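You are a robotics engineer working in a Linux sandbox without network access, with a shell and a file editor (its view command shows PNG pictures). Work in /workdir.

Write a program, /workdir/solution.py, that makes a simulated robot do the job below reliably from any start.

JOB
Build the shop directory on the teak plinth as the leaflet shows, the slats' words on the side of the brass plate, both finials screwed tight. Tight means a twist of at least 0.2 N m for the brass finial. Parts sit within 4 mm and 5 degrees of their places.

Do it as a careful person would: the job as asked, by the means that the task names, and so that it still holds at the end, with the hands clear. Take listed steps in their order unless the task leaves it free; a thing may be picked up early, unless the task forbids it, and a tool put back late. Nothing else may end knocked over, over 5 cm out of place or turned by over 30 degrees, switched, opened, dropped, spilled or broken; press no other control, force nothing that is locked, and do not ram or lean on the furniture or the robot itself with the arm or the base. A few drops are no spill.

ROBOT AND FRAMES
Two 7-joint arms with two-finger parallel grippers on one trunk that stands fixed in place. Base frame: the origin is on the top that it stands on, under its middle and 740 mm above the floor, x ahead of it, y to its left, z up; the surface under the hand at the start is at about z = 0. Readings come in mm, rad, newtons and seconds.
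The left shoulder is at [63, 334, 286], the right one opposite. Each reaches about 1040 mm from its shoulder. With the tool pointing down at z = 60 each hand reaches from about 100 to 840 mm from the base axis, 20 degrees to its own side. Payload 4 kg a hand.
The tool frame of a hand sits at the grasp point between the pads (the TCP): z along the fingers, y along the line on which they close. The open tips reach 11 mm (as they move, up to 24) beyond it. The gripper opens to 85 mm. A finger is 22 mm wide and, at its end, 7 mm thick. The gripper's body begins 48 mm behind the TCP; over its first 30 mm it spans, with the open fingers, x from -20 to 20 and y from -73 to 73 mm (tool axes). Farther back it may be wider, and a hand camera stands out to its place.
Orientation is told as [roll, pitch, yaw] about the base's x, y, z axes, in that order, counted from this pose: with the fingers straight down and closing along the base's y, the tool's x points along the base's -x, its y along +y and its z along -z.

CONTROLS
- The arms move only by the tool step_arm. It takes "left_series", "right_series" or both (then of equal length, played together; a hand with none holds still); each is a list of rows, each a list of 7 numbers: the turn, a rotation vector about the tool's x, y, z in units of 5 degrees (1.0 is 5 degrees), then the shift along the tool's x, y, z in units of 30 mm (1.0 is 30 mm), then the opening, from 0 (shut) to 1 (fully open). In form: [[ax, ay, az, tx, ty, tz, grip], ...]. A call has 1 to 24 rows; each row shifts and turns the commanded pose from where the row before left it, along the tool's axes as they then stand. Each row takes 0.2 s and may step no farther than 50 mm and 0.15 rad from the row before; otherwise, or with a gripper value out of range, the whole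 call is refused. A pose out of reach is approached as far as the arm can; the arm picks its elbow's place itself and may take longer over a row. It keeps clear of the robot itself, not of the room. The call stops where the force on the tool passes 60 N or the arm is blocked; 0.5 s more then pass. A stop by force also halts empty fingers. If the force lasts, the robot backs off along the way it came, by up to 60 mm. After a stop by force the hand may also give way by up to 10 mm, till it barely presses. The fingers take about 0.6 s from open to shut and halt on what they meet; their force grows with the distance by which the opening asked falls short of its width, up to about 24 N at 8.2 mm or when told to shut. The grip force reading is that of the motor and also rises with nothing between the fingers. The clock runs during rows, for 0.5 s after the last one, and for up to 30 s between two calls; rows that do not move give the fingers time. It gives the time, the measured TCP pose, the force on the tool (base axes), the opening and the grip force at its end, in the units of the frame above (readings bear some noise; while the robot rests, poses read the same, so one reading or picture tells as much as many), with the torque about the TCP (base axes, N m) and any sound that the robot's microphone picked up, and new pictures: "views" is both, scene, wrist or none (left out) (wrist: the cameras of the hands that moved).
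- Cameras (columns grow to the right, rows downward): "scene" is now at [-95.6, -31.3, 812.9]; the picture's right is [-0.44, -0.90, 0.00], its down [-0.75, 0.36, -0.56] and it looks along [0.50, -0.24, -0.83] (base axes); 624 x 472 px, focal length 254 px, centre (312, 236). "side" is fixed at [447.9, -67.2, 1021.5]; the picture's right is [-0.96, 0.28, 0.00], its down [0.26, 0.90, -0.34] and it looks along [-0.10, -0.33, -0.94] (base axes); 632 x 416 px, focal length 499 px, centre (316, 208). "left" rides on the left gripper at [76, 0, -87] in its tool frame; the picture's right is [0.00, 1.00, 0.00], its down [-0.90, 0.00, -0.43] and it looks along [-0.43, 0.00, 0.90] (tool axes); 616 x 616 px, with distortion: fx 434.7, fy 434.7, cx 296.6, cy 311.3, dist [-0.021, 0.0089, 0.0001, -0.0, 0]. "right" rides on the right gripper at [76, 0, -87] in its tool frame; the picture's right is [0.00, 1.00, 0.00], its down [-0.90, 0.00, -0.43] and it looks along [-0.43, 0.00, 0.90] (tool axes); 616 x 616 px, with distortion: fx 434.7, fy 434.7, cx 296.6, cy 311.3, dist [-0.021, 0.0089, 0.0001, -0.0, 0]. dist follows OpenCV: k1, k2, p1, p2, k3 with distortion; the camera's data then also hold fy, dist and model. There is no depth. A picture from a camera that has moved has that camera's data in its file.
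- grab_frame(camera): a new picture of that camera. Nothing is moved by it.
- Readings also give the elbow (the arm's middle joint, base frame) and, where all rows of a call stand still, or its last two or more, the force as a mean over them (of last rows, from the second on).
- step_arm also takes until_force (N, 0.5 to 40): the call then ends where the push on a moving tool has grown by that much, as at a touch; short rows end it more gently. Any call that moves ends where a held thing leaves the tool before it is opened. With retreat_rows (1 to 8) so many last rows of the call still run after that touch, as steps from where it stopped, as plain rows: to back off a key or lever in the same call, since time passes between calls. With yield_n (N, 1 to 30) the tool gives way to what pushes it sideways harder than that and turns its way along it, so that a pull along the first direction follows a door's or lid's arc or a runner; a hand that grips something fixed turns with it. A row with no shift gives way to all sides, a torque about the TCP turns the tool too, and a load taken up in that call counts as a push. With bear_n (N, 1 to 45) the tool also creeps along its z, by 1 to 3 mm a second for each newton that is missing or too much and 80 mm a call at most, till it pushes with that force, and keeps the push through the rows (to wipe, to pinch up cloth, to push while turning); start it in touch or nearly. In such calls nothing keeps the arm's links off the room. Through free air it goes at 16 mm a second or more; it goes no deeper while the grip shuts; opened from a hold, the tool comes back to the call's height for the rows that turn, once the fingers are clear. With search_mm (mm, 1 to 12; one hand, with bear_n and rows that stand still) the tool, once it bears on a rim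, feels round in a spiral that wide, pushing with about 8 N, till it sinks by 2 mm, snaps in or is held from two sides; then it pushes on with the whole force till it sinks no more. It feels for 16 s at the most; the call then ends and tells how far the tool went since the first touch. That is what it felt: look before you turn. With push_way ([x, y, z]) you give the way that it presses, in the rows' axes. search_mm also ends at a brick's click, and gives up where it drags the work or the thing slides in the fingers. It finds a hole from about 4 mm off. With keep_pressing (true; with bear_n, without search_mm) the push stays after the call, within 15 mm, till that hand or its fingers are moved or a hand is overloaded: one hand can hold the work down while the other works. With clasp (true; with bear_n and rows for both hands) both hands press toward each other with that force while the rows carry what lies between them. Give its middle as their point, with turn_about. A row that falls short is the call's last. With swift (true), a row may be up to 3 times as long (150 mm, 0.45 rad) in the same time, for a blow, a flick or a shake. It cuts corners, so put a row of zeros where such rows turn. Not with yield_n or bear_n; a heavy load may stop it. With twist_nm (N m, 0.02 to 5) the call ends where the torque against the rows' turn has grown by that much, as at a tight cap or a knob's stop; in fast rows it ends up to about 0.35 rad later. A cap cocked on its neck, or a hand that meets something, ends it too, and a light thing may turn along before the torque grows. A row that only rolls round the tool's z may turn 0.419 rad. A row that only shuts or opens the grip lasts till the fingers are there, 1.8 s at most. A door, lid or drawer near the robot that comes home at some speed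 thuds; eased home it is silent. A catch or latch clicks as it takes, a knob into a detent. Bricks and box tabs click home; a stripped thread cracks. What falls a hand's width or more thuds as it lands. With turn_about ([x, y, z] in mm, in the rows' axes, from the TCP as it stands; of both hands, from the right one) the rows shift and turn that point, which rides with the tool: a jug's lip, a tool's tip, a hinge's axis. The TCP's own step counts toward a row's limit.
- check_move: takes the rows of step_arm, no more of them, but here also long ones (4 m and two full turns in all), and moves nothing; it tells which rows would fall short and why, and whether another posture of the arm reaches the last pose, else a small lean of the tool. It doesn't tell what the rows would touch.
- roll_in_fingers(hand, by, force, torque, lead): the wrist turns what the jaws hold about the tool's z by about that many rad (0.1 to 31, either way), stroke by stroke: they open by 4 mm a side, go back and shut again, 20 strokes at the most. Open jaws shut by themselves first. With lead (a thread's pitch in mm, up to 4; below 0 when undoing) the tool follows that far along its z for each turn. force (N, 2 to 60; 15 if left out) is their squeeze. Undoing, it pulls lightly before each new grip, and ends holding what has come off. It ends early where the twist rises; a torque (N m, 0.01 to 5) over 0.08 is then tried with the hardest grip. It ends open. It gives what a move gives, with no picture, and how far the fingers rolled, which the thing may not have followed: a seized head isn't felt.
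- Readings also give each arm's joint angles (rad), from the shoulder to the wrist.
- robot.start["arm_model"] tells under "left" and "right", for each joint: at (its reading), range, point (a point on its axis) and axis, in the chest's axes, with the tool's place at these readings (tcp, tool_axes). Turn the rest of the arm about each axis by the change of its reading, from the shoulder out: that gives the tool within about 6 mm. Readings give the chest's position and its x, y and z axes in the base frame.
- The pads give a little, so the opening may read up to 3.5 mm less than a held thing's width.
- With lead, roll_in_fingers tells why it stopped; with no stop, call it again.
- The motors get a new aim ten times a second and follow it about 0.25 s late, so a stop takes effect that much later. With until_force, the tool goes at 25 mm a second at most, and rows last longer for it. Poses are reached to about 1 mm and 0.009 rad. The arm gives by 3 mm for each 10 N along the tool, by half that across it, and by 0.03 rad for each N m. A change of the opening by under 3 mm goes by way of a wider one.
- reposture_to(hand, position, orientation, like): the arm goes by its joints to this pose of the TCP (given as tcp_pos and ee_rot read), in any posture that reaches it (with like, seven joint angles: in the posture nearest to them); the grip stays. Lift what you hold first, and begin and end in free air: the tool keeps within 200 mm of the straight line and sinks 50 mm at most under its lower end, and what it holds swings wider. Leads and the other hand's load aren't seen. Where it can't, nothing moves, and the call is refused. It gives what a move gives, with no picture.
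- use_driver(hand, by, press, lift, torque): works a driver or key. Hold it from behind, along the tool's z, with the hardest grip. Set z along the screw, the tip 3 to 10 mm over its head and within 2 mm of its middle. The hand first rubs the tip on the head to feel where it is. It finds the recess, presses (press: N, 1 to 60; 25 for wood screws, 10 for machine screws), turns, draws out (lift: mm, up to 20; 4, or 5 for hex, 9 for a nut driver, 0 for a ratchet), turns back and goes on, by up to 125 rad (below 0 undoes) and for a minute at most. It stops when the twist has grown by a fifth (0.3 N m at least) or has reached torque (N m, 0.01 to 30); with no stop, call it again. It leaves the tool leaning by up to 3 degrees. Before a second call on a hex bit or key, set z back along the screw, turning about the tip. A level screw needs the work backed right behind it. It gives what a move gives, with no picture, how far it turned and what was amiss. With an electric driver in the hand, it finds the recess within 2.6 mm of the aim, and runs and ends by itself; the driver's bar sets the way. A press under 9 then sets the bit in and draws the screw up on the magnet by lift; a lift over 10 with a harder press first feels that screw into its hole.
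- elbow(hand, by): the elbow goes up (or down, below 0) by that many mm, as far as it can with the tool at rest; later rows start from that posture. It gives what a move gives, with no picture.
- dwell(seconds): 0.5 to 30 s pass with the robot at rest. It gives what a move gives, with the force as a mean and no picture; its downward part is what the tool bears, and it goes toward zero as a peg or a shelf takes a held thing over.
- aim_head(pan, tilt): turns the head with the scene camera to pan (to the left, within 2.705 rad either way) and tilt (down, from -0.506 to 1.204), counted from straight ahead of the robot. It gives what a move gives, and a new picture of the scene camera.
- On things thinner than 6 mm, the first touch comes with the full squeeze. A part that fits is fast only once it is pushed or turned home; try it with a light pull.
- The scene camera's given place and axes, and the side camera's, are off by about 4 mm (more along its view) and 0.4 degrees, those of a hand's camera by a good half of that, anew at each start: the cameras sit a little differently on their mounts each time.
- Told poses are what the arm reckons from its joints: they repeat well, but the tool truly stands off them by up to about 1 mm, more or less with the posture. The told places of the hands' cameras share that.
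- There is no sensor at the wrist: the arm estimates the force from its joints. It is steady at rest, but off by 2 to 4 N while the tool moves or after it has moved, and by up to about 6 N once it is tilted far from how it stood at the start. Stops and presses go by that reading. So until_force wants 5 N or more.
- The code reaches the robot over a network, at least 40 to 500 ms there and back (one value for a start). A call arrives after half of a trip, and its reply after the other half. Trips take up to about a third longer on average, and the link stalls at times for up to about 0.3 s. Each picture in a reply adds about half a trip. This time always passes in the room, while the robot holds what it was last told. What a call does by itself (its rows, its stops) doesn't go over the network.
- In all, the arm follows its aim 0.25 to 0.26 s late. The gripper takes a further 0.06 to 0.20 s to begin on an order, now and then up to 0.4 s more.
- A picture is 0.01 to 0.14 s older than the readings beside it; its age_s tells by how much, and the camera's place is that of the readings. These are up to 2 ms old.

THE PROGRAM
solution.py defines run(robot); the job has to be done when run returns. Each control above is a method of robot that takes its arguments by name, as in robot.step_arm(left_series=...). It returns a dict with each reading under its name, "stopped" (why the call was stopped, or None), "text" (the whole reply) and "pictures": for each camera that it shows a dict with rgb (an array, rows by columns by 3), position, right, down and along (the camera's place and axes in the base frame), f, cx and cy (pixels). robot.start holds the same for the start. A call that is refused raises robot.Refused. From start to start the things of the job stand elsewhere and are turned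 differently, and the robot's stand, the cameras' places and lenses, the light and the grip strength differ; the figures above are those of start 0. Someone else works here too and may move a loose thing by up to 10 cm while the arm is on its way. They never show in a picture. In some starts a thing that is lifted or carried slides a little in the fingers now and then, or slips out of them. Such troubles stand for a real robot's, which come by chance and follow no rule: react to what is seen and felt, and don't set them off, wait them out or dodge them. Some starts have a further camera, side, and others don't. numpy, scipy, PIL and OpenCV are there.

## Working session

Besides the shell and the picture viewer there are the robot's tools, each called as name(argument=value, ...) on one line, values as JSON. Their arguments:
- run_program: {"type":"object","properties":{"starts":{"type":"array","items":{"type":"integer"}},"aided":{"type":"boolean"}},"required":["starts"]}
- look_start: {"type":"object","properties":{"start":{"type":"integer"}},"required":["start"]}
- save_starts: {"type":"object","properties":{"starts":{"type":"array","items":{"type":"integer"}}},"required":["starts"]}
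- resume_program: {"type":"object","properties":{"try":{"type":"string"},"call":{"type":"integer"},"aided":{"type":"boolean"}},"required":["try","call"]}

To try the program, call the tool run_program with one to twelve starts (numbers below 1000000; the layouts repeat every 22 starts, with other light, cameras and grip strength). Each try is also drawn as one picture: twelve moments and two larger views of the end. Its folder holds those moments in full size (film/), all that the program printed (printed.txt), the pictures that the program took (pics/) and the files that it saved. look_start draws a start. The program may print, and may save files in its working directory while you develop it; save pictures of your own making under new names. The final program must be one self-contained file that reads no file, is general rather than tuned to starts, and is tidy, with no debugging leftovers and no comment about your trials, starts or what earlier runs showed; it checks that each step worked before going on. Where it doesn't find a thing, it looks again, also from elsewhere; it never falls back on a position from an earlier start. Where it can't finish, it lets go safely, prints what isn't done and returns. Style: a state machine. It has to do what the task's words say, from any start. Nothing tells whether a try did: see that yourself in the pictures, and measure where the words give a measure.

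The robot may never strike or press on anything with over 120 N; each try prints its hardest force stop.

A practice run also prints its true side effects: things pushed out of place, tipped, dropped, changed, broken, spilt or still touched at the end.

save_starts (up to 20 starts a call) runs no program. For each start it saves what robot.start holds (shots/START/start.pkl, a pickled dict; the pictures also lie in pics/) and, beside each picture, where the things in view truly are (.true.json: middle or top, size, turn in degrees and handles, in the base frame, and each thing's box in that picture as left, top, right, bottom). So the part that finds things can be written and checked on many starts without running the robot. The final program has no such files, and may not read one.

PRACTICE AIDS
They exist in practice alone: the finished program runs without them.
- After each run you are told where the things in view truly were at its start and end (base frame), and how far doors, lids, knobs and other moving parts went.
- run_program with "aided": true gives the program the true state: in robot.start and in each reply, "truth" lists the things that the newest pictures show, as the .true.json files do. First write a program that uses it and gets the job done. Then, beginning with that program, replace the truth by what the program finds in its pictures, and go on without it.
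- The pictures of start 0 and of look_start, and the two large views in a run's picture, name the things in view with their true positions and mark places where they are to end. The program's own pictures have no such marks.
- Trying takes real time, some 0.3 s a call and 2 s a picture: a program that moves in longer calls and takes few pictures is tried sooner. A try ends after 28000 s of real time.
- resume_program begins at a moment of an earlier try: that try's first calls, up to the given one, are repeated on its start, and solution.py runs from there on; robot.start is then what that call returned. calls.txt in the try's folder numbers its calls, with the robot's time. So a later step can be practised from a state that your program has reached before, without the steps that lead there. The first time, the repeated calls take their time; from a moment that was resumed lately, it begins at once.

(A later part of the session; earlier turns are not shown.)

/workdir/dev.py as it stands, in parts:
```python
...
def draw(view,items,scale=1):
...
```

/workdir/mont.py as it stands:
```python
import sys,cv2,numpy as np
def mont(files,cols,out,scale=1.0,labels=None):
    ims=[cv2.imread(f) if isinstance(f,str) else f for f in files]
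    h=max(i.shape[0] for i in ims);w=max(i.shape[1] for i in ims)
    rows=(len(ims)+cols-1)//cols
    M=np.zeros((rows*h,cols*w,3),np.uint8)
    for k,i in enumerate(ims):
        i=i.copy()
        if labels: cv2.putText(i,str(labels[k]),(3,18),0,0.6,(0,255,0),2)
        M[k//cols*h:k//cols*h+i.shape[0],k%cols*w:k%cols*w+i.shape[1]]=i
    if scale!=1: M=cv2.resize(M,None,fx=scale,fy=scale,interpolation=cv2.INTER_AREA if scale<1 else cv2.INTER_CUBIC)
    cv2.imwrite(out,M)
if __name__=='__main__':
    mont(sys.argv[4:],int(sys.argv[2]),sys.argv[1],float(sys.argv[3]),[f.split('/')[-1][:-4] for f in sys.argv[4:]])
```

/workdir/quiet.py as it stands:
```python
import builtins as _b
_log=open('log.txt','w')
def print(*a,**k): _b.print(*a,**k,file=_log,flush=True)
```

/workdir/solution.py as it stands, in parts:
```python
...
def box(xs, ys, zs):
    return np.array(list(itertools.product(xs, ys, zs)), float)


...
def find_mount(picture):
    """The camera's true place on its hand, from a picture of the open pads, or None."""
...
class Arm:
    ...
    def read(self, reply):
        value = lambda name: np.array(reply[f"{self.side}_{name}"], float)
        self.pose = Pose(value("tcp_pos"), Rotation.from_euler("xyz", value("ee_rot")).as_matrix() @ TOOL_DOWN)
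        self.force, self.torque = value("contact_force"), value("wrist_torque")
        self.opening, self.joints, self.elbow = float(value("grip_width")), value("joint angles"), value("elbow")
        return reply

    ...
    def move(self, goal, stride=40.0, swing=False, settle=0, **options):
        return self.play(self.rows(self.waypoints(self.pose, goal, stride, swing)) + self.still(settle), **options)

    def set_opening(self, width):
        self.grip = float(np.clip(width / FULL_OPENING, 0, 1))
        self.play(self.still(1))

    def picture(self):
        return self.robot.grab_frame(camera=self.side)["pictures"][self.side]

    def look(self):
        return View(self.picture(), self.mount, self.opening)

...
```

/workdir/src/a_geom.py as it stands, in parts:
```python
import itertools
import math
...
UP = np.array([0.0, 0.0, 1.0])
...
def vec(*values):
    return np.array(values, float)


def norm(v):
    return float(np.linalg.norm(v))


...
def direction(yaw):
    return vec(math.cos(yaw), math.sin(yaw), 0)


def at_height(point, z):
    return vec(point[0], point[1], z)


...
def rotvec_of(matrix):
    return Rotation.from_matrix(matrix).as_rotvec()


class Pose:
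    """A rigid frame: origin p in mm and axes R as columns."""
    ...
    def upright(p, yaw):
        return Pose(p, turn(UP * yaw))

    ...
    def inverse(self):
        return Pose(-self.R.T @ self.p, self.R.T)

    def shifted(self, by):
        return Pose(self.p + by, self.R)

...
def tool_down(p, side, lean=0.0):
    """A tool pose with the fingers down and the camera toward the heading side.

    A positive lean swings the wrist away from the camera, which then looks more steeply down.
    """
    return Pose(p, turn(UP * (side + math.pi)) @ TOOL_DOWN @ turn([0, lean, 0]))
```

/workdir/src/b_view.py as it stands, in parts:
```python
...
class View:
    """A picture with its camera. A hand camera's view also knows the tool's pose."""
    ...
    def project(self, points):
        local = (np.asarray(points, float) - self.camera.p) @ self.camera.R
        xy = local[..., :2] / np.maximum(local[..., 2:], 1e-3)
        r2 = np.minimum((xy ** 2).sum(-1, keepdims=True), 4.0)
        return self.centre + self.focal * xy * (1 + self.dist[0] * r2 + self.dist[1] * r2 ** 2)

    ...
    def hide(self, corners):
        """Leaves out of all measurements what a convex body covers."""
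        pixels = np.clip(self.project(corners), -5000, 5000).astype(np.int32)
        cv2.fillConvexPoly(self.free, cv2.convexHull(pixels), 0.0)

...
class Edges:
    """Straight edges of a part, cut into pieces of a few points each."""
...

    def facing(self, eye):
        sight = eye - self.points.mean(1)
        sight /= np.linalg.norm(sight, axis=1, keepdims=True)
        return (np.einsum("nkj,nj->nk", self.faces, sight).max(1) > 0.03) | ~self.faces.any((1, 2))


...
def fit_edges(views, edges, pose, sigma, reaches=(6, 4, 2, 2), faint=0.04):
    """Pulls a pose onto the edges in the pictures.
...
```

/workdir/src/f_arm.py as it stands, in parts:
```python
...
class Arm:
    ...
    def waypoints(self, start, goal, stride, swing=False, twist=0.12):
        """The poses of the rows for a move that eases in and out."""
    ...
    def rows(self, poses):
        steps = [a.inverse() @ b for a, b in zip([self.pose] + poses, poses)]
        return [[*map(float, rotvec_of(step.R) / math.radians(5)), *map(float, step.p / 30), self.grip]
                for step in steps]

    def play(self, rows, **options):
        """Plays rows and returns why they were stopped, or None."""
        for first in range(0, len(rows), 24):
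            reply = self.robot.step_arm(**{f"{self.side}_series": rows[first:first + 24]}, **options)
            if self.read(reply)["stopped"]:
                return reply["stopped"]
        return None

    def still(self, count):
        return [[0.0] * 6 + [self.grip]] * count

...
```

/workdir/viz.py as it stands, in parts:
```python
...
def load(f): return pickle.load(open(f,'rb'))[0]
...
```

View /workdir/tmp/m.png

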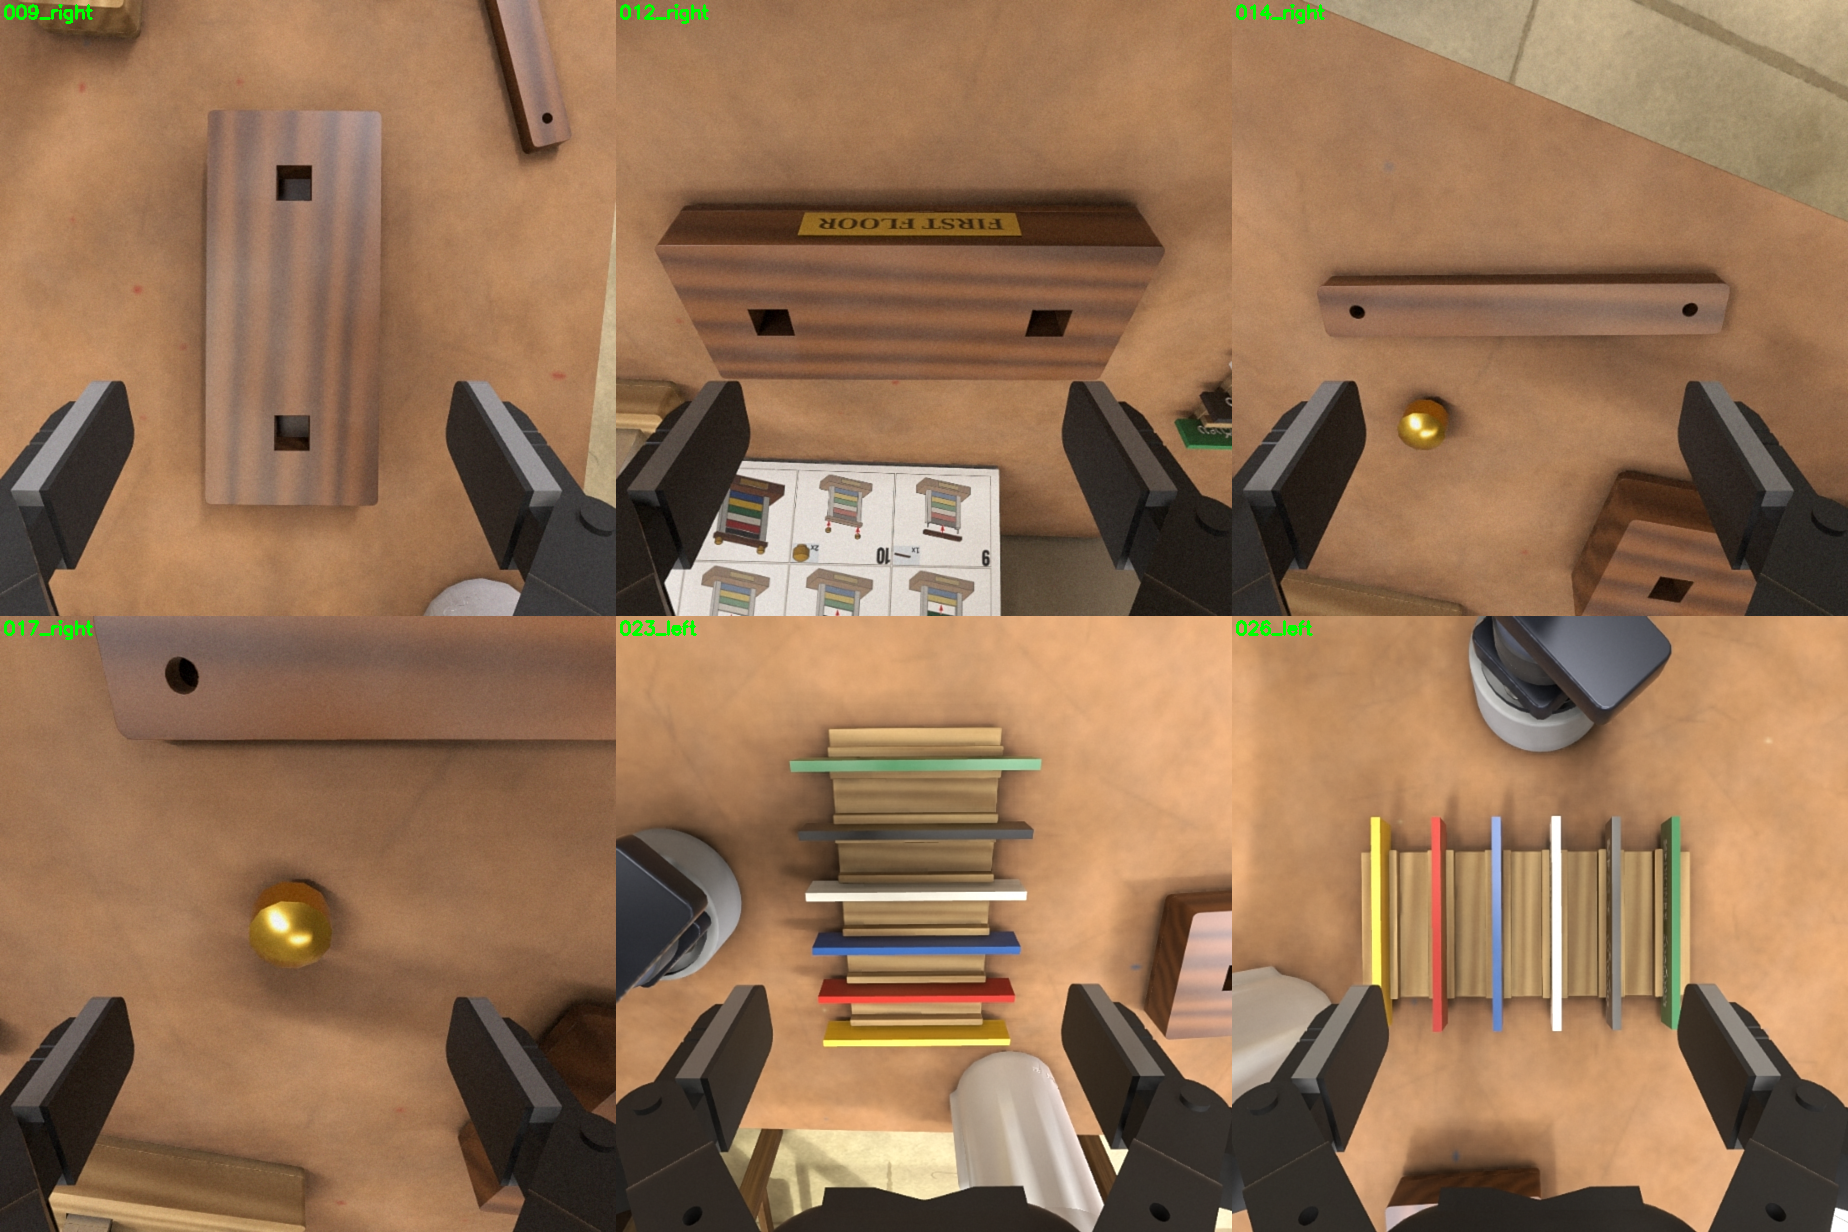

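```bash
cd /workdir && ls -la tmp | head -60; ls runs/00[123]*/pics | head -60
```

```text
total 5232
drwxr-xr-x 2 agent agent    4096 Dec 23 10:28 .
drwxr-xr-x 8 agent agent    4096 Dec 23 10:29 ..
-rw-r--r-- 1 agent agent 2191954 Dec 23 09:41 a.png
-rw-r--r-- 1 agent agent 3151185 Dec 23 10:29 m.png
000_left.json
000_left.png
000_right.json
000_right.png
000_scene.json
000_scene.png
000_side.json
000_side.png
004_right.json
004_right.png
006_right.json
006_right.png
008_right.json
008_right.png
011_right.json
011_right.png
```

```bash
cd /workdir && ls -d runs/*; python mont.py tmp/m.png 2 1.2 runs/00[123]*/pics/0{04,06,08,11}_right.png
```

```text
runs/003_start0
runs/004_start0
runs/005_start0
runs/006_start0
runs/007_start0
runs/007_start14
runs/008_start1
runs/008_start11
runs/008_start12
runs/008_start17
runs/008_start19
runs/008_start2
runs/008_start3
runs/008_start5
runs/008_start7
runs/008_start9
```

View /workdir/tmp/m.png

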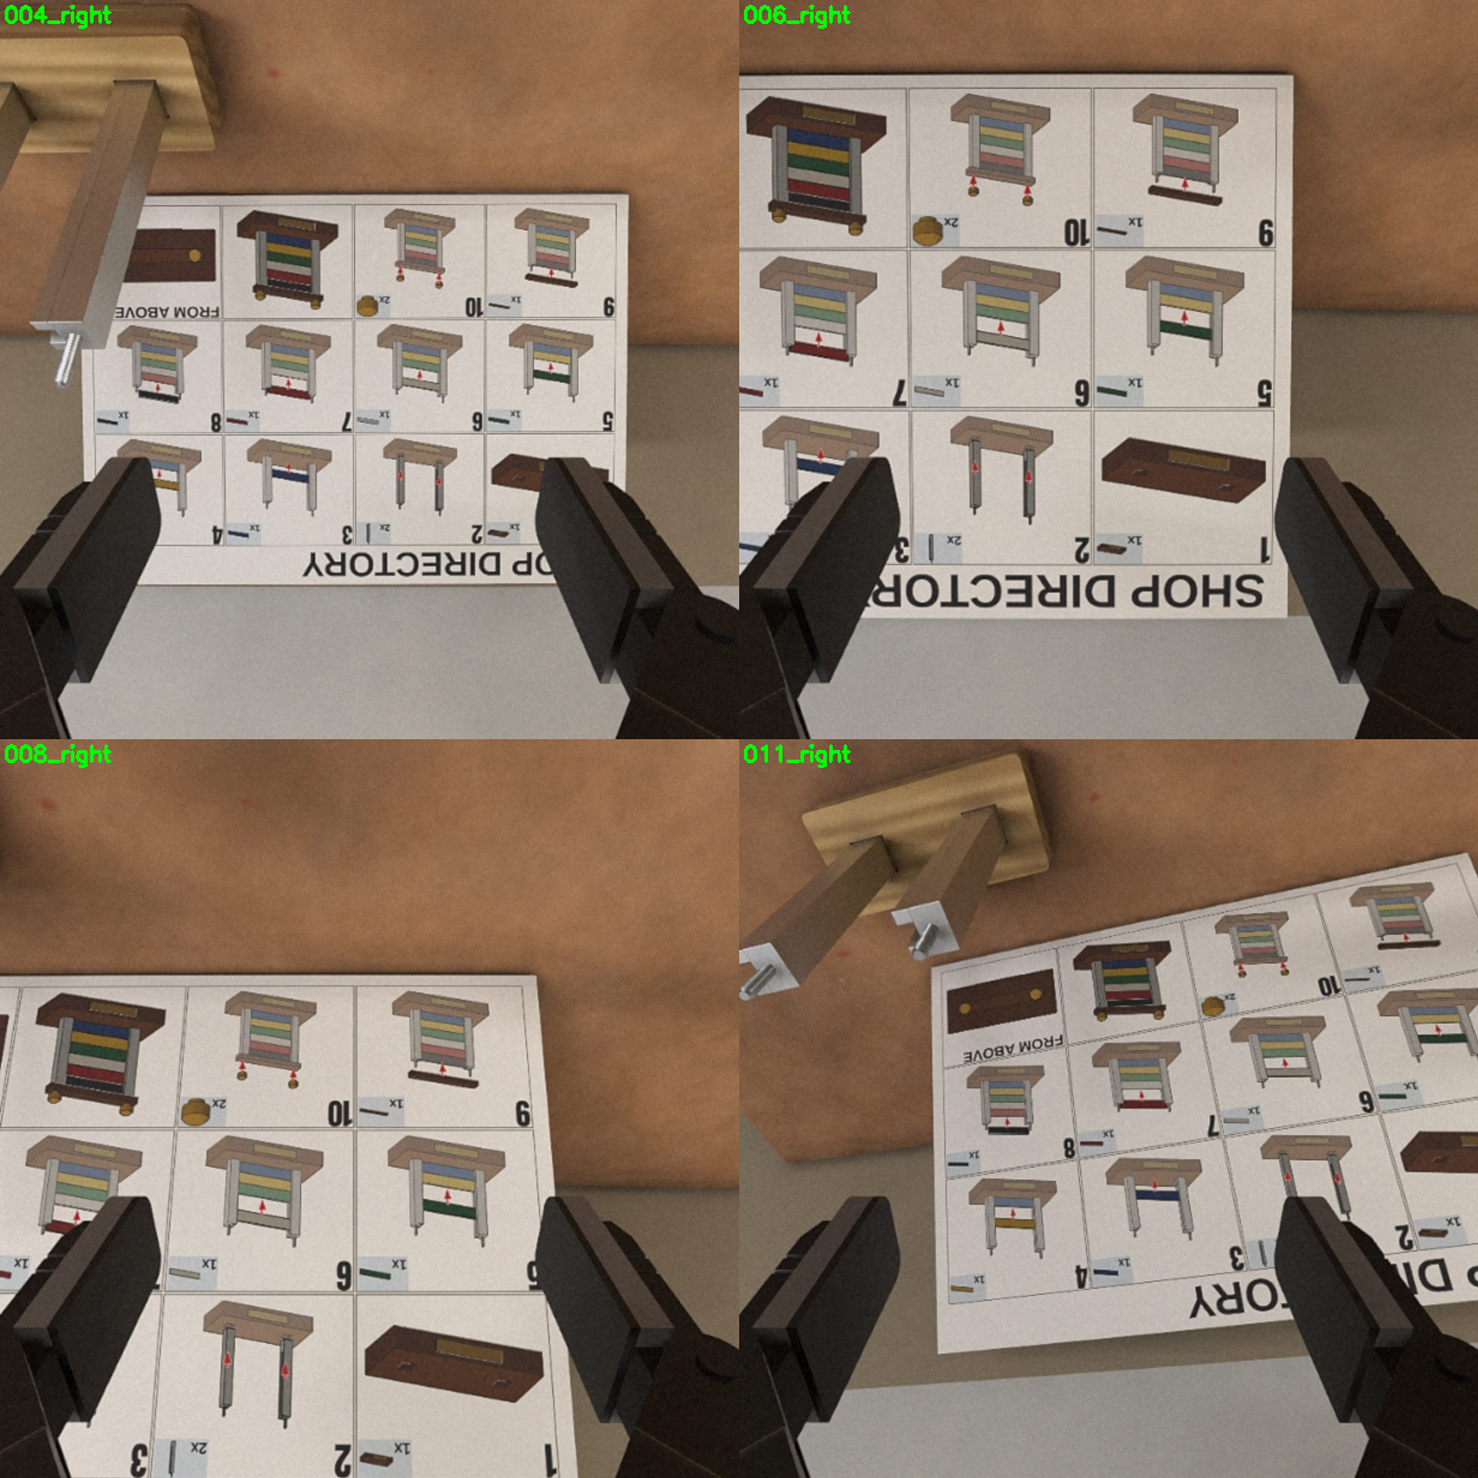

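```bash
cd /workdir
cat > src/d_parts.py <<'E'
# ---------------------------------------------------------------- the parts
# Each part's frame has its origin in the middle of its top face, with z up and x along its length.
# The brass plate and the words face -y. A post's groove faces +x.

PLINTH_SIZE = vec(250, 110, 39)
SOCKET_X, SOCKET_WIDTH, SOCKET_DEPTH = 79.0, 22.7, 30.0
POST_SIZE = vec(22, 22, 188)
POST_TOP_IN_HOLDER = 194.0
GROOVE_FLOOR, GROOVE_MOUTH = 3.6, 10.0
STUD_X, STUD_LENGTH = -3.0, 23.0
SLAT_SIZE = vec(150, 6, 26)
SLAT_TOP_IN_RACK = 34.0
RAIL_SIZE = vec(200, 28, 14)
HOLE_X, HOLE_RADIUS = 82.0, 3.5
FINIAL_SIZE = vec(26, 26, 24)
SLAT_ORDER = ("blue", "yellow", "green", "white", "red", "black")


def body(size, margin=0.0):
    """The corners of a part's bounding box."""
    x, y = size[:2] / 2 + margin
    return box([-x, x], [-y, y], [margin, -size[2] - margin])


def rim(size, z=0.0, x=0.0, trim=0.0, top=True):
    """The four edges of a level rectangle, shortened by trim at the corners."""
    a, b = size[0] / 2, size[1] / 2
    flat = UP if top else -UP
    return ([((x - a + trim, s * b, z), (x + a - trim, s * b, z), flat, (0, s, 0)) for s in (-1, 1)]
            + [((x + s * a, trim - b, z), (x + s * a, b - trim, z), flat, (s, 0, 0)) for s in (-1, 1)])


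def uprights(size):
    return [((sx * size[0] / 2, sy * size[1] / 2, 0), (sx * size[0] / 2, sy * size[1] / 2, -size[2]),
             (sx, 0, 0), (0, sy, 0)) for sx in (-1, 1) for sy in (-1, 1)]


def ring(radius, z=0.0, x=0.0, count=8):
    corners = [vec(x, 0, z) + radius * direction(2 * math.pi * k / count) for k in range(count + 1)]
    return [(a, b, UP) for a, b in zip(corners, corners[1:])]


def post_top():
    half, mouth = POST_SIZE[0] / 2, GROOVE_MOUTH / 2
    outline = [(half, -mouth), (half, -half), (-half, -half), (-half, half), (half, half), (half, mouth),
               (GROOVE_FLOOR, mouth), (GROOVE_FLOOR, -mouth), (half, -mouth)]
    return [((*a, 0), (*b, 0), UP) for a, b in zip(outline, outline[1:])]


SOCKET_RIMS = [edge for x in (-SOCKET_X, SOCKET_X) for edge in rim([SOCKET_WIDTH] * 2, x=x, trim=1)]
PLINTH_EDGES = Edges(rim(PLINTH_SIZE, trim=7), 12) + Edges(SOCKET_RIMS, 4)
POST_TOP_EDGES = Edges(post_top(), 3)
POST_EDGES = (POST_TOP_EDGES + Edges(uprights(POST_SIZE), 12)
              + Edges(rim(POST_SIZE, -POST_SIZE[2], trim=1, top=False), 3))
SLAT_EDGES = Edges(rim(SLAT_SIZE), 6)
RAIL_EDGES = Edges(rim(RAIL_SIZE, trim=4), 8) + Edges(ring(HOLE_RADIUS, x=-HOLE_X) + ring(HOLE_RADIUS, x=HOLE_X))


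E
python - <<'E'
import re
s=open('/workdir/src/b_view.py').read()
s=s.replace('''    def facing(self, eye):''','''    def __add__(self, other):
        both = copy.copy(self)
        for name in ("points", "along", "faces"):
            setattr(both, name, np.concatenate([getattr(self, name), getattr(other, name)]))
        return both

    def facing(self, eye):''')
open('/workdir/src/b_view.py','w').write(s)
s=open('/workdir/src/a_geom.py').read()
s=s.replace("import itertools","import copy\nimport itertools")
open('/workdir/src/a_geom.py','w').write(s)
E
cat > exlib.py <<'E'
import pickle,time
D=math.radians
np.set_printoptions(precision=2,suppress=True,linewidth=150)
class Spy:
    """records truth and pictures"""
    def __init__(s,robot):
        s.r=robot;s.start=robot.start;s.Refused=robot.Refused;s.T=[];s.n=0;s.note(robot.start);s.last=robot.start
    def note(s,r):
        for t in r.get('truth',[]) or []:
            s.T=[o for o in s.T if not(o['name']==t['name'] and norm(np.array(o['centre'])-t['centre'])<15)]+[t]
    def __getattr__(s,k):
        f=getattr(s.r,k)
        def g(**a):
            r=f(**a);s.n+=1;s.note(r);s.last=r
            for key in r:
                if 'sound' in key or 'heard' in key or 'micro' in key: print('   SOUND',s.n,key,r[key])
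            return r
        return g
    def get(s,n): return [t for t in s.T if t['name']==n]
def tpose(t,z): return Pose.upright(at_height(t['centre'],z),D(t['yaw']))
def show(P): return '%s rv%s'%(P.p,np.degrees(rotvec_of(P.R)))
SAVED={}
def keep(name,v,**k):
    SAVED[name]=dict(rgb=v.rgb.astype(np.uint8),cam=(v.camera.p,v.camera.R),tool=(v.tool.p,v.tool.R),focal=v.focal,centre=v.centre,dist=v.dist,free=v.free>0.5,**{a:((b.p,b.R) if isinstance(b,Pose) else b) for a,b in k.items()})
    pickle.dump(SAVED,open('views.pkl','wb'))
E
cat > ex.py <<'E'
def run(robot):
    robot=Spy(robot)
    R=Arm(robot,'right')
    def st(tag,goal=None):
        e='' if goal is None else 'err '+show(goal.inverse()@R.pose)
        print('  ',robot.n,tag,R.pose.p,'F',R.force,'T',R.torque,'w',R.opening,e)
    R.move(R.pose.shifted(UP*(400-R.pose.p[2])))
    pl=tpose(robot.get('teak plinth')[0],39);u=pl.R[:,0]
    R.move(tool_down(at_height(pl.p,250)+30*u,pl.yaw),swing=True,settle=1)
    pic=R.picture();R.mount=find_mount(pic);v=View(pic,R.mount,R.opening)
    pl,s=fit_edges([v],PLINTH_EDGES,pl,[2,2,0.5,0,0,.02]);print('plinth',show(pl),s)
    posts=sorted((tpose(t,194) for t in robot.get('grooved post')),key=lambda p:norm(p.p-pl.p))
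    for k,(post,sx) in enumerate(zip(posts,(-1,1))):
        side=post.yaw-D(90)
        R.move(R.pose.shifted(UP*(300-R.pose.p[2])))
        R.move(tool_down(at_height(post.p,255),side),swing=True,settle=1)
        v=R.look();post,s=fit_edges([v],POST_TOP_EDGES,post,[2,2,1,0,0,.03],(8,6,4,2,2));print('post',show(post),s);keep('top%d'%k,v,post=post)
        g=tool_down(at_height(post.p,180),post.yaw-D(90))
        R.set_opening(45);R.move(g,stride=20,settle=1);st('at',g)
        for i in range(2): R.move(g,settle=1);st('again',g)
        R.set_opening(0);st('shut',g)
        held=R.pose.inverse()@post;print('held',show(held))
        R.move(R.pose.shifted(UP*55),stride=10);st('lift')
        seat=pl@Pose.upright((sx*79,0,188),0 if sx<0 else math.pi)
        g=seat.shifted(UP*12)@held.inverse()
        R.move(g.shifted(UP*10),swing=True,stride=25);R.move(g,settle=1);st('over',g)
        def measure(tag):
            nonlocal held,pl
            v=R.look();keep(tag,v,post=v.tool@held,pl=pl)
            P,s=fit_edges([v],POST_EDGES,v.tool@held,[0.3,2,2,0.02,0.004,0.004],(8,5,3,2,2))
            held=v.tool.inverse()@P
            v.hide(P@body(POST_SIZE,1))
            pl,s2=fit_edges([v],PLINTH_EDGES,pl,[2,2,0.5,0,0,.02])
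            print(tag,'held',show(held),round(s,2),'pl',show(pl),round(s2,2),'foot',pl.inverse()@(P@vec(0,0,-188))-[sx*79,0,0],'tool',show(R.pose.inverse()@v.tool))
        for i in range(3):
            measure('hover%d%d'%(k,i))
            seat=pl@Pose.upright((sx*79,0,188),0 if sx<0 else math.pi)
            g=seat.shifted(UP*3)@held.inverse();R.move(g,settle=1);st('servo',g)
        measure('last%d'%k)
        g=R.pose.shifted(-UP*9);r=R.move(g,stride=3,settle=2);st('in '+str(r),g)
        measure('in%d'%k)
        if R.pose.p[2]-g.p[2]>1.5: print('MISSED');R.move(R.pose.shifted(UP*10));return
        g=R.pose.shifted(-UP*30);r=R.move(g,stride=4,settle=2,until_force=12);st('home '+str(r),g)
        measure('home%d'%k)
        R.set_opening(45);st('open')
        R.move(R.pose.shifted(UP*75),stride=20,settle=1);R.set_opening(86)
        v=R.look();P,s=fit_edges([v],POST_TOP_EDGES,seat.shifted(-UP*30),[2,2,1,0,0,.03],(8,6,4,2,2));print('seated',show(pl.inverse()@P),s);keep('seated%d'%k,v,post=P)
E
cat > build.sh <<'E'
cat src/*.py quiet.py exlib.py ${1:-ex.py} > solution.py; python -m py_compile solution.py
E
sh build.sh
```

```text
(no output)
```

run_program(starts=[0], aided=true)

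```text
start 0: the program ran to its end; ended at 65 s after 51 calls; force stops 0; side effects: dr post is still touched; picture: runs/009_start0/film.png
truly, at the start (base frame, mm): teak plinth middle [333.0, -377.0, 20.0], turned -39.0 degrees; top rail middle [400.0, -630.0, 7.0], turned -25.0 degrees; grooved post middle [605.0, -411.0, 112.0], turned -43.0 degrees; grooved post middle [664.0, -465.0, 112.0], turned -43.0 degrees; name slat middle [112.0, -148.0, 21.0], turned -43.0 degrees; name slat middle [55.0, -210.0, 21.0], turned -43.0 degrees; name slat middle [198.0, -56.0, 21.0], turned -43.0 degrees; name slat middle [141.0, -117.0, 21.0], turned -43.0 degrees; name slat middle [83.0, -179.0, 21.0], turned -43.0 degrees; name slat middle [169.0, -87.0, 21.0], turned -43.0 degrees; brass finial middle [483.0, -588.0, 12.0], turned -13.0 degrees; brass finial middle [639.0, -593.0, 12.0], turned -47.0 degrees; directory leaflet middle [648.0, -187.0, 133.0], turned -43.0 degrees; post holder middle [634.0, -438.0, 16.0], turned -43.0 degrees
truly, at the end (base frame, mm): teak plinth middle [333.0, -377.0, 20.0], turned -39.0 degrees; top rail middle [400.0, -630.0, 7.0], turned -25.0 degrees; grooved post middle [273.0, -326.0, 115.0], turned -40.0 degrees; grooved post middle [394.0, -428.0, 149.0], turned 141.0 degrees; name slat middle [112.0, -148.0, 21.0], turned -43.0 degrees; name slat middle [55.0, -210.0, 21.0], turned -43.0 degrees; name slat middle [198.0, -56.0, 21.0], turned -43.0 degrees; name slat middle [141.0, -117.0, 21.0], turned -43.0 degrees; name slat middle [83.0, -179.0, 21.0], turned -43.0 degrees; name slat middle [169.0, -87.0, 21.0], turned -43.0 degrees; brass finial middle [483.0, -588.0, 12.0], turned -13.0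 degrees; brass finial middle [639.0, -593.0, 12.0], turned -47.0 degrees; post holder middle [634.0, -438.0, 16.0], turned -43.0 degrees; directory leaflet middle [648.0, -187.0, 133.0], turned -43.0 degrees
```

```bash
cd /workdir && cat $(ls -d runs/* | tail -1)/log.txt
```

```text
plinth [ 333.46 -376.46   38.82] rv[  0.     0.   -39.19] 0.96875
post [ 605.34 -410.62  193.71] rv[  0.     0.   -42.44] 0.9375
   8 at [ 604.8 -410.7  179.7] F [-0.5  1.  -0.3] T [-0.16 -0.03  0.06] w 45.1 err [0.43 0.34 0.3 ] rv[-0.23  0.11  0.06]
   9 again [ 605.9 -410.5  180. ] F [-0.4  1.6 -0.6] T [-0.23 -0.01 -0.02] w 45.1 err [-0.46 -0.34  0.  ] rv[ 0.29 -0.11  0.06]
   10 again [ 604.8 -410.3  180.1] F [ 1.3  0.7 -0.9] T [-0.03  0.23  0.02] w 45.1 err [ 0.13  0.61 -0.1 ] rv[-0.23  0.11  0.06]
   11 shut [ 604.8 -410.4  180. ] F [ 1.3  0.6 -0.8] T [-0.03  0.21  0.  ] w 22.1 err [0.21 0.54 0.  ] rv[-0.23  0.11  0.06]
held [ -0.18  -0.49 -13.71] rv[-127.04  127.17    0.13]
   12 lift [ 605.3 -410.3  234.9] F [ 0.8 -0.2 -3.8] T [ 0.15  0.11 -0.25] w 22.1 
   14 over [ 271.6 -326.4  224.5] F [ 1.8  0.5 -1.3] T [-0.07  0.23  0.01] w 22.1 err [0.08 0.03 0.62] rv[ 0.23 -0.4  -0.18]
hover00 held [ -0.86   0.18 -13.55] rv[-127.18  127.23    0.44] 0.91 pl [ 334.65 -375.79   38.63] rv[  0.     0.   -39.27] 0.94 foot [-0.26  0.13 11.53] tool [-0.4  -0.04 -0.11] rv[ 0.02 -0.02 -0.04]
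   16 servo [ 273.3 -326.5  216.5] F [ 0.5 -0.3 -3.8] T [ 0.08 -0.04 -0.04] w 22.1 err [-0.16 -0.19 -0.41] rv[-0.24 -0.05  0.29]
hover01 held [ -0.95   0.35 -13.44] rv[-127.15  127.21    0.56] 0.91 pl [ 334.65 -375.75   38.73] rv[  0.     0.   -39.28] 0.81 foot [-0.38  0.58  3.44] tool [-0.32  0.08 -0.22] rv[ 0.04  0.01 -0.08]
   18 servo [ 273.4 -326.3  216. ] F [ 1.6 -0.5 -2.7] T [ 0.11  0.08 -0.08] w 22.1 err [-0.41 -0.01  0.29] rv[-0.05  0.44 -0.18]
hover02 held [ -0.65   0.37 -13.8 ] rv[-127.02  127.15    0.37] 0.93 pl [ 334.72 -375.74   38.58] rv[  0.     0.   -39.29] 0.92 foot [-0.05 -0.38  3.21] tool [-0.39  0.05  0.01] rv[ 0.05  0.03 -0.13]
   20 servo [ 273.3 -326.4  216.4] F [ 0.8 -0.8 -3. ] T [ 0.15  0.04 -0.13] w 22.1 err [ 0.06  0.06 -0.62] rv[ 0.36 -0.32  0.23]
last0 held [ -0.78   0.38 -13.64] rv[-127.08  127.2     0.5 ] 0.91 pl [ 334.66 -375.67   38.52] rv[  0.     0.   -39.29] 0.88 foot [1.03 1.15 3.65] tool [-0.41  0.13 -0.12] rv[ 0.01 -0.03 -0.08]
   22 in None [ 272.8 -326.3  207.3] F [-0.3  0.6 -2.8] T [-0.01 -0.01 -0.06] w 22.1 err [0.24 0.45 0.1 ] rv[0. 0. 0.]
in0 held [ -1.39   0.16 -13.13] rv[ 126.99 -127.08   -0.65] 0.89 pl [ 334.4  -375.63   38.62] rv[  0.    0.  -39.4] 0.88 foot [-0.03 -0.01 -6.25] tool [-0.58  0.04  0.07] rv[-0.03  0.04 -0.09]
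   24 home stopped in row 11 (right hand): the force on the tool changed by as much as was asked; the commanded pose now lies on the row's line, as far along as the tool got [ 273.8 -326.1  183.1] F [-0.6  0.  -2.3] T [-0.08 -0.02 -0.03] w 22.1 err [-0.82 -0.64 -5.8 ] rv[0. 0. 0.]
home0 held [ -1.31   0.   -13.3 ] rv[ 126.69 -126.84   -0.7 ] 0.78 pl [ 334.53 -376.05   38.88] rv[  0.     0.   -39.35] 0.98 foot [ -0.34  -0.24 -30.72] tool [-0.24 -0.04  0.25] rv[-0.03  0.03 -0.05]
   26 open [ 273.9 -326.1  183.2] F [-1.2  0.2 -0.8] T [-0.03 -0.18 -0.04] w 44.4 
seated [-79.34   0.23 156.93] rv[ 0.    0.   -0.19] 0.96875
post [ 663.72 -464.65  194.05] rv[  0.    0.  -42.8] 0.96875
   34 at [ 663.8 -465.3  179.8] F [-1.  -1.  -0.7] T [ 0.23 -0.16 -0.1 ] w 45.1 err [ 0.42 -0.49  0.2 ] rv[-0.06 -0.    0.11]
   35 again [ 663.  -464.1  179.9] F [-0.1 -0.7 -1. ] T [ 0.23 -0.04 -0.1 ] w 45.1 err [0.09 0.91 0.1 ] rv[-0.06 -0.    0.11]
   36 again [ 664.1 -464.4  179.8] F [ 0.2 -0.5 -1.5] T [ 0.17  0.06 -0.08] w 45.1 err [-0.44 -0.1   0.2 ] rv[-0.06 -0.    0.11]
   37 shut [ 664.2 -464.8  180.8] F [ 0.5 -1.  -2.6] T [ 0.2   0.12 -0.08] w 22.1 err [-0.22 -0.45 -0.8 ] rv[-0.06 -0.    0.11]
held [  0.22   0.46 -13.25] rv[-127.13  127.37    0.06]
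   38 lift [ 664.  -464.5  236.1] F [ 0.6 -0.9 -4.1] T [ 0.21  0.13 -0.11] w 22.1 
   41 over [ 395.6 -425.8  225.3] F [ 1.  -0.8 -4.4] T [ 0.16  0.14 -0.03] w 22.1 err [0.46 0.21 0.34] rv[ 0.34  0.11 -0.14]
hover10 held [ -0.45   0.35 -12.44] rv[ 127.02 -127.25   -0.93] 0.93 pl [ 333.58 -377.18   38.88] rv[  0.     0.   -39.21] 0.85 foot [-1.51  2.95 10.77] tool [-0.25  0.18  0.11] rv[ 0.01 -0.03 -0.1 ]
   43 servo [ 394.6 -427.2  217.5] F [-0.4 -0.8 -2.4] T [ 0.23 -0.06 -0.07] w 22.1 err [-0.5   0.19 -0.06] rv[-0.01  0.28 -0.  ]
hover11 held [ -0.44   0.32 -12.43] rv[ 126.92 -127.19   -1.29] 0.93 pl [ 333.58 -376.96   38.97] rv[  0.     0.   -39.24] 0.88 foot [0.3  0.94 3.07] tool [-0.03  0.27 -0.09] rv[ 0.01 -0.01 -0.09]
   45 servo [ 395.3 -426.   217.5] F [ 0.9 -1.2 -2.4] T [ 0.2   0.04 -0.09] w 22.1 err [0.8  0.06 0.02] rv[-0.15 -0.17 -0.05]
hover12 held [ -0.22   0.35 -12.63] rv[ 126.83 -127.1    -1.69] 0.77 pl [ 333.61 -377.     39.05] rv[  0.     0.   -39.24] 0.78 foot [0.52 1.04 3.21] tool [-0.09  0.35 -0.12] rv[ 0.01 -0.09 -0.09]
   47 servo [ 394.8 -427.1  217.9] F [ 1.2  0.1 -2.6] T [-0.01  0.15 -0.08] w 22.1 err [-0.08  0.34 -0.48] rv[-0.06  0.1  -0.05]
last1 held [  0.11   0.38 -12.95] rv[ 126.7  -126.97   -2.01] 0.75 pl [ 333.45 -377.1    38.94] rv[  0.     0.   -39.31] 0.83 foot [0.63 1.13 3.93] tool [-0.35  0.15 -0.01] rv[ 0.02 -0.08 -0.07]
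   49 in None [ 395.6 -426.9  213.4] F [0.  0.9 9.4] T [ 0.    0.26 -0.02] w 22.1 err [ 0.59  0.53 -4.51] rv[-0.11 -0.11 -0.  ]
in1 held [ -0.09   0.5  -12.69] rv[ 126.99 -127.37   -1.78] 0.84 pl [ 333.5  -377.17   39.03] rv[  0.     0.   -39.38] 0.88 foot [ 0.63  0.04 -0.86] tool [-0.2   0.06 -0.06] rv[ 0.03 -0.08 -0.07]
MISSED
```

```bash
cd /workdir && cat >> dev.py <<'E'
def views(run):
    S=pickle.load(open(glob.glob(run)[0]+'/views.pkl','rb'));out={}
    for k,d in S.items():
        v=View.__new__(View);v.rgb=d['rgb'].astype(np.float32);v.camera=Pose(*d['cam']);v.tool=Pose(*d['tool']);v.focal=d['focal'];v.centre=d['centre'];v.dist=d['dist'];v.free=d['free'].astype(np.float32)
        v.tone=cv2.GaussianBlur(np.log(v.rgb+20),(0,0),0.6)
        v.x={a:(Pose(*b) if isinstance(b,tuple) and len(b)==2 and np.shape(b[1])==(3,3) else b) for a,b in d.items() if a not in('rgb','cam','tool','focal','centre','dist','free')}
        out[k]=v
    return out
def crop(v,items,p,half,scale):
    im=draw(v,items,scale);c=(v.project(p)*scale).astype(int);h=half*scale
    im=cv2.copyMakeBorder(im,h,h,h,h,0);return im[c[1]:c[1]+2*h,c[0]:c[0]+2*h].copy()
np.set_printoptions(precision=2,suppress=True,linewidth=150)
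E
cat > t5.py <<'E'
from dev import *
V=views('runs/009*')
ims=[];big=[]
for k in('last0','in0','last1','in1'):
    v=V[k];P,s=fit_edges([v],POST_EDGES,v.x['post'],[0.3,2,2,0.02,0.004,0.004],(8,5,3,2,2))
    ims.append(crop(v,[(POST_EDGES,P),(PLINTH_EDGES,v.x['pl'])],P@vec(0,0,-188),38,6))
    big.append(cv2.resize(draw(v,[(POST_EDGES,P)]),(456,456),interpolation=cv2.INTER_AREA))
mont(big+ims,4,'tmp/m.png')
E
python t5.py
```

```text
(no output)
```

View /workdir/tmp/m.png

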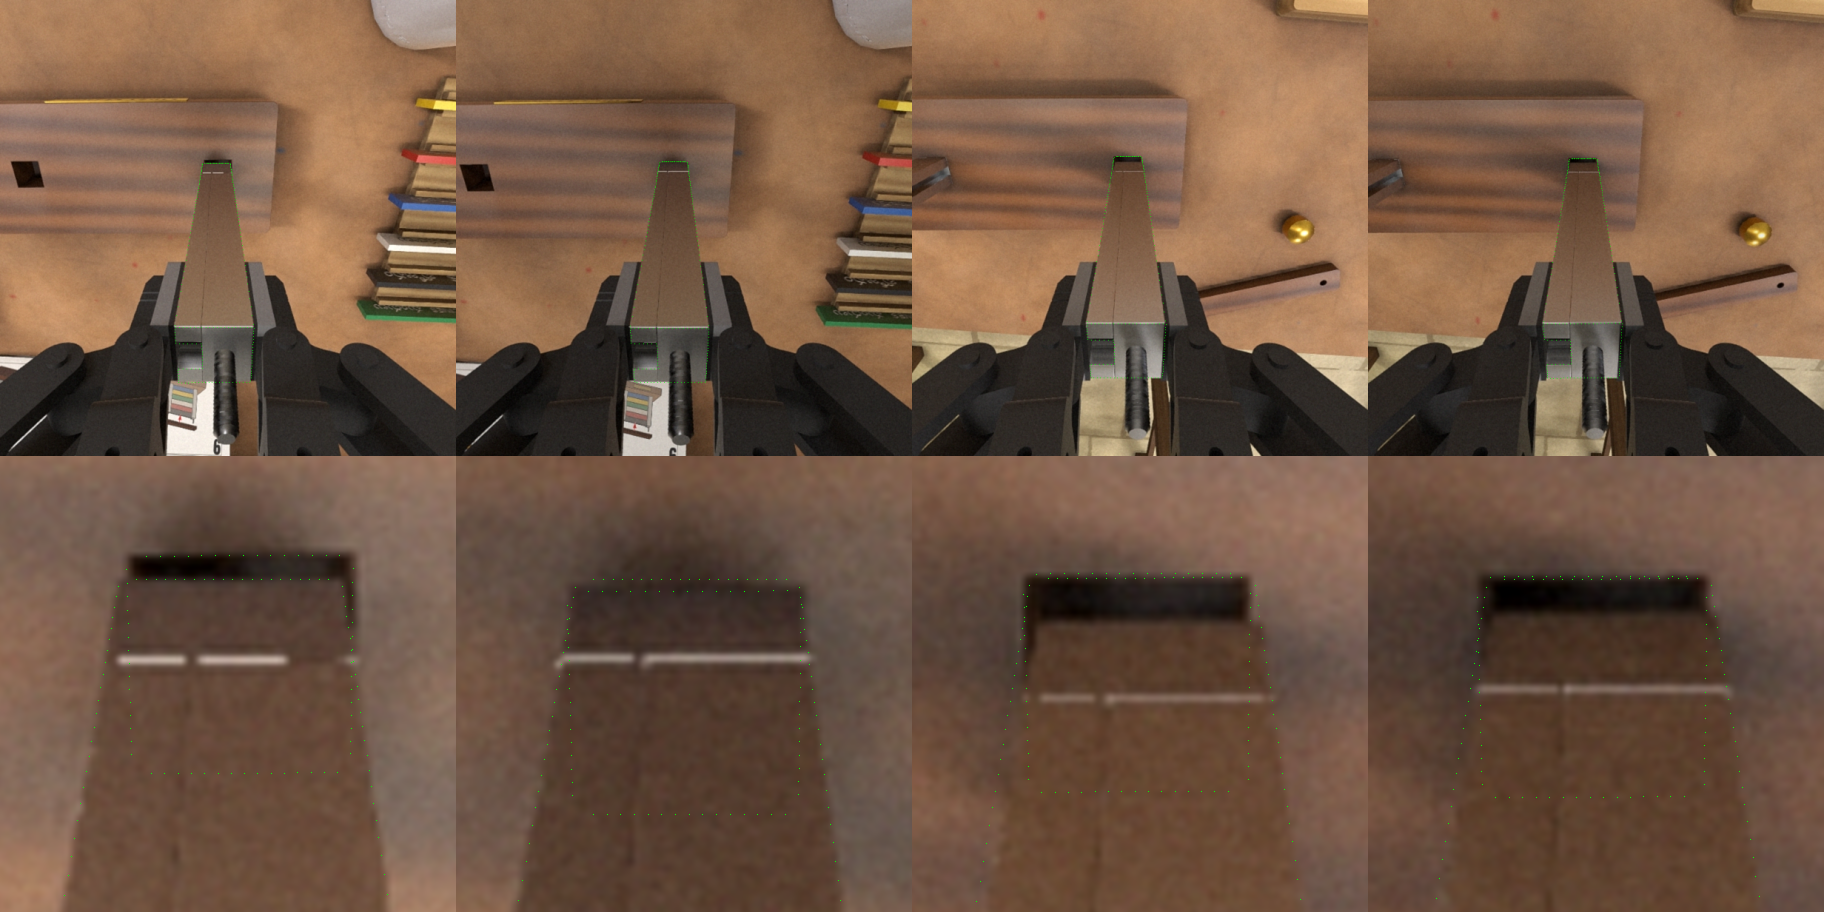

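```bash
cd /workdir && cat > ex.py <<'E'
def run(robot):
    robot=Spy(robot)
    R=Arm(robot,'right')
    rng=np.random.default_rng(0)
    cmd=R.pose
    def go(g,n=1,settle=1):
        nonlocal cmd
        ps=R.waypoints(cmd,g,20)
        R.pose=cmd;rows=R.rows(ps)+R.still(settle);R.play(rows);cmd=g
        e=g.inverse()@R.pose
        return np.r_[e.p,np.degrees(rotvec_of(e.R))]
    g0=tool_down(vec(400,-450,300),-D(130))
    R.move(g0,swing=True);cmd=R.pose;g0=R.pose
    for i in range(3): print('still',go(g0,settle=5))
    for size in (0.3,1,3,20):
        E=np.array([go(g0.shifted(rng.normal(size=3)*size)) for i in range(12)])
        print(size,'mean',E.mean(0),'sd',E.std(0));print(E[:5])
    for i in range(3): print('still',go(cmd,settle=10))
    E=[]
    for i in range(8):
        g=g0.shifted(rng.normal(size=3)*2);go(g.shifted(UP*10));E.append(go(g))
    print('from above',np.mean(E,0),np.std(E,0))
    for i in range(10): print('creep x',go(cmd.shifted(vec(0.2,0,0))))
    print({k:v for k,v in robot.last.items() if k not in('truth','pictures')})
E
sh build.sh
```

```text
(no output)
```

run_program(starts=[0])

```text
start 0: the program ran to its end; ended at 93 s after 81 calls; force stops 0; side effects: none; picture: runs/010_start0/film.png
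truly, at the start (base frame, mm): teak plinth middle [333.0, -377.0, 20.0], turned -39.0 degrees; top rail middle [400.0, -630.0, 7.0], turned -25.0 degrees; grooved post middle [605.0, -411.0, 112.0], turned -43.0 degrees; grooved post middle [664.0, -465.0, 112.0], turned -43.0 degrees; name slat middle [112.0, -148.0, 21.0], turned -43.0 degrees; name slat middle [55.0, -210.0, 21.0], turned -43.0 degrees; name slat middle [198.0, -56.0, 21.0], turned -43.0 degrees; name slat middle [141.0, -117.0, 21.0], turned -43.0 degrees; name slat middle [83.0, -179.0, 21.0], turned -43.0 degrees; name slat middle [169.0, -87.0, 21.0], turned -43.0 degrees; brass finial middle [483.0, -588.0, 12.0], turned -13.0 degrees; brass finial middle [639.0, -593.0, 12.0], turned -47.0 degrees; directory leaflet middle [648.0, -187.0, 133.0], turned -43.0 degrees; post holder middle [634.0, -438.0, 16.0], turned -43.0 degrees
truly, at the end (base frame, mm): teak plinth middle [333.0, -377.0, 20.0], turned -39.0 degrees; top rail middle [400.0, -630.0, 7.0], turned -25.0 degrees; grooved post middle [605.0, -411.0, 112.0], turned -43.0 degrees; grooved post middle [664.0, -465.0, 112.0], turned -43.0 degrees; name slat middle [112.0, -148.0, 21.0], turned -43.0 degrees; name slat middle [55.0, -210.0, 21.0], turned -43.0 degrees; name slat middle [198.0, -56.0, 21.0], turned -43.0 degrees; name slat middle [141.0, -117.0, 21.0], turned -43.0 degrees; name slat middle [83.0, -179.0, 21.0], turned -43.0 degrees; name slat middle [169.0, -87.0, 21.0], turned -43.0 degrees; brass finial middle [483.0, -588.0, 12.0], turned -13.0 degrees; brass finial middle [639.0, -593.0, 12.0], turned -47.0 degrees; post holder middle [634.0, -438.0, 16.0], turned -43.0 degrees; directory leaflet middle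 [648.0, -187.0, 133.0], turned -43.0 degrees
```

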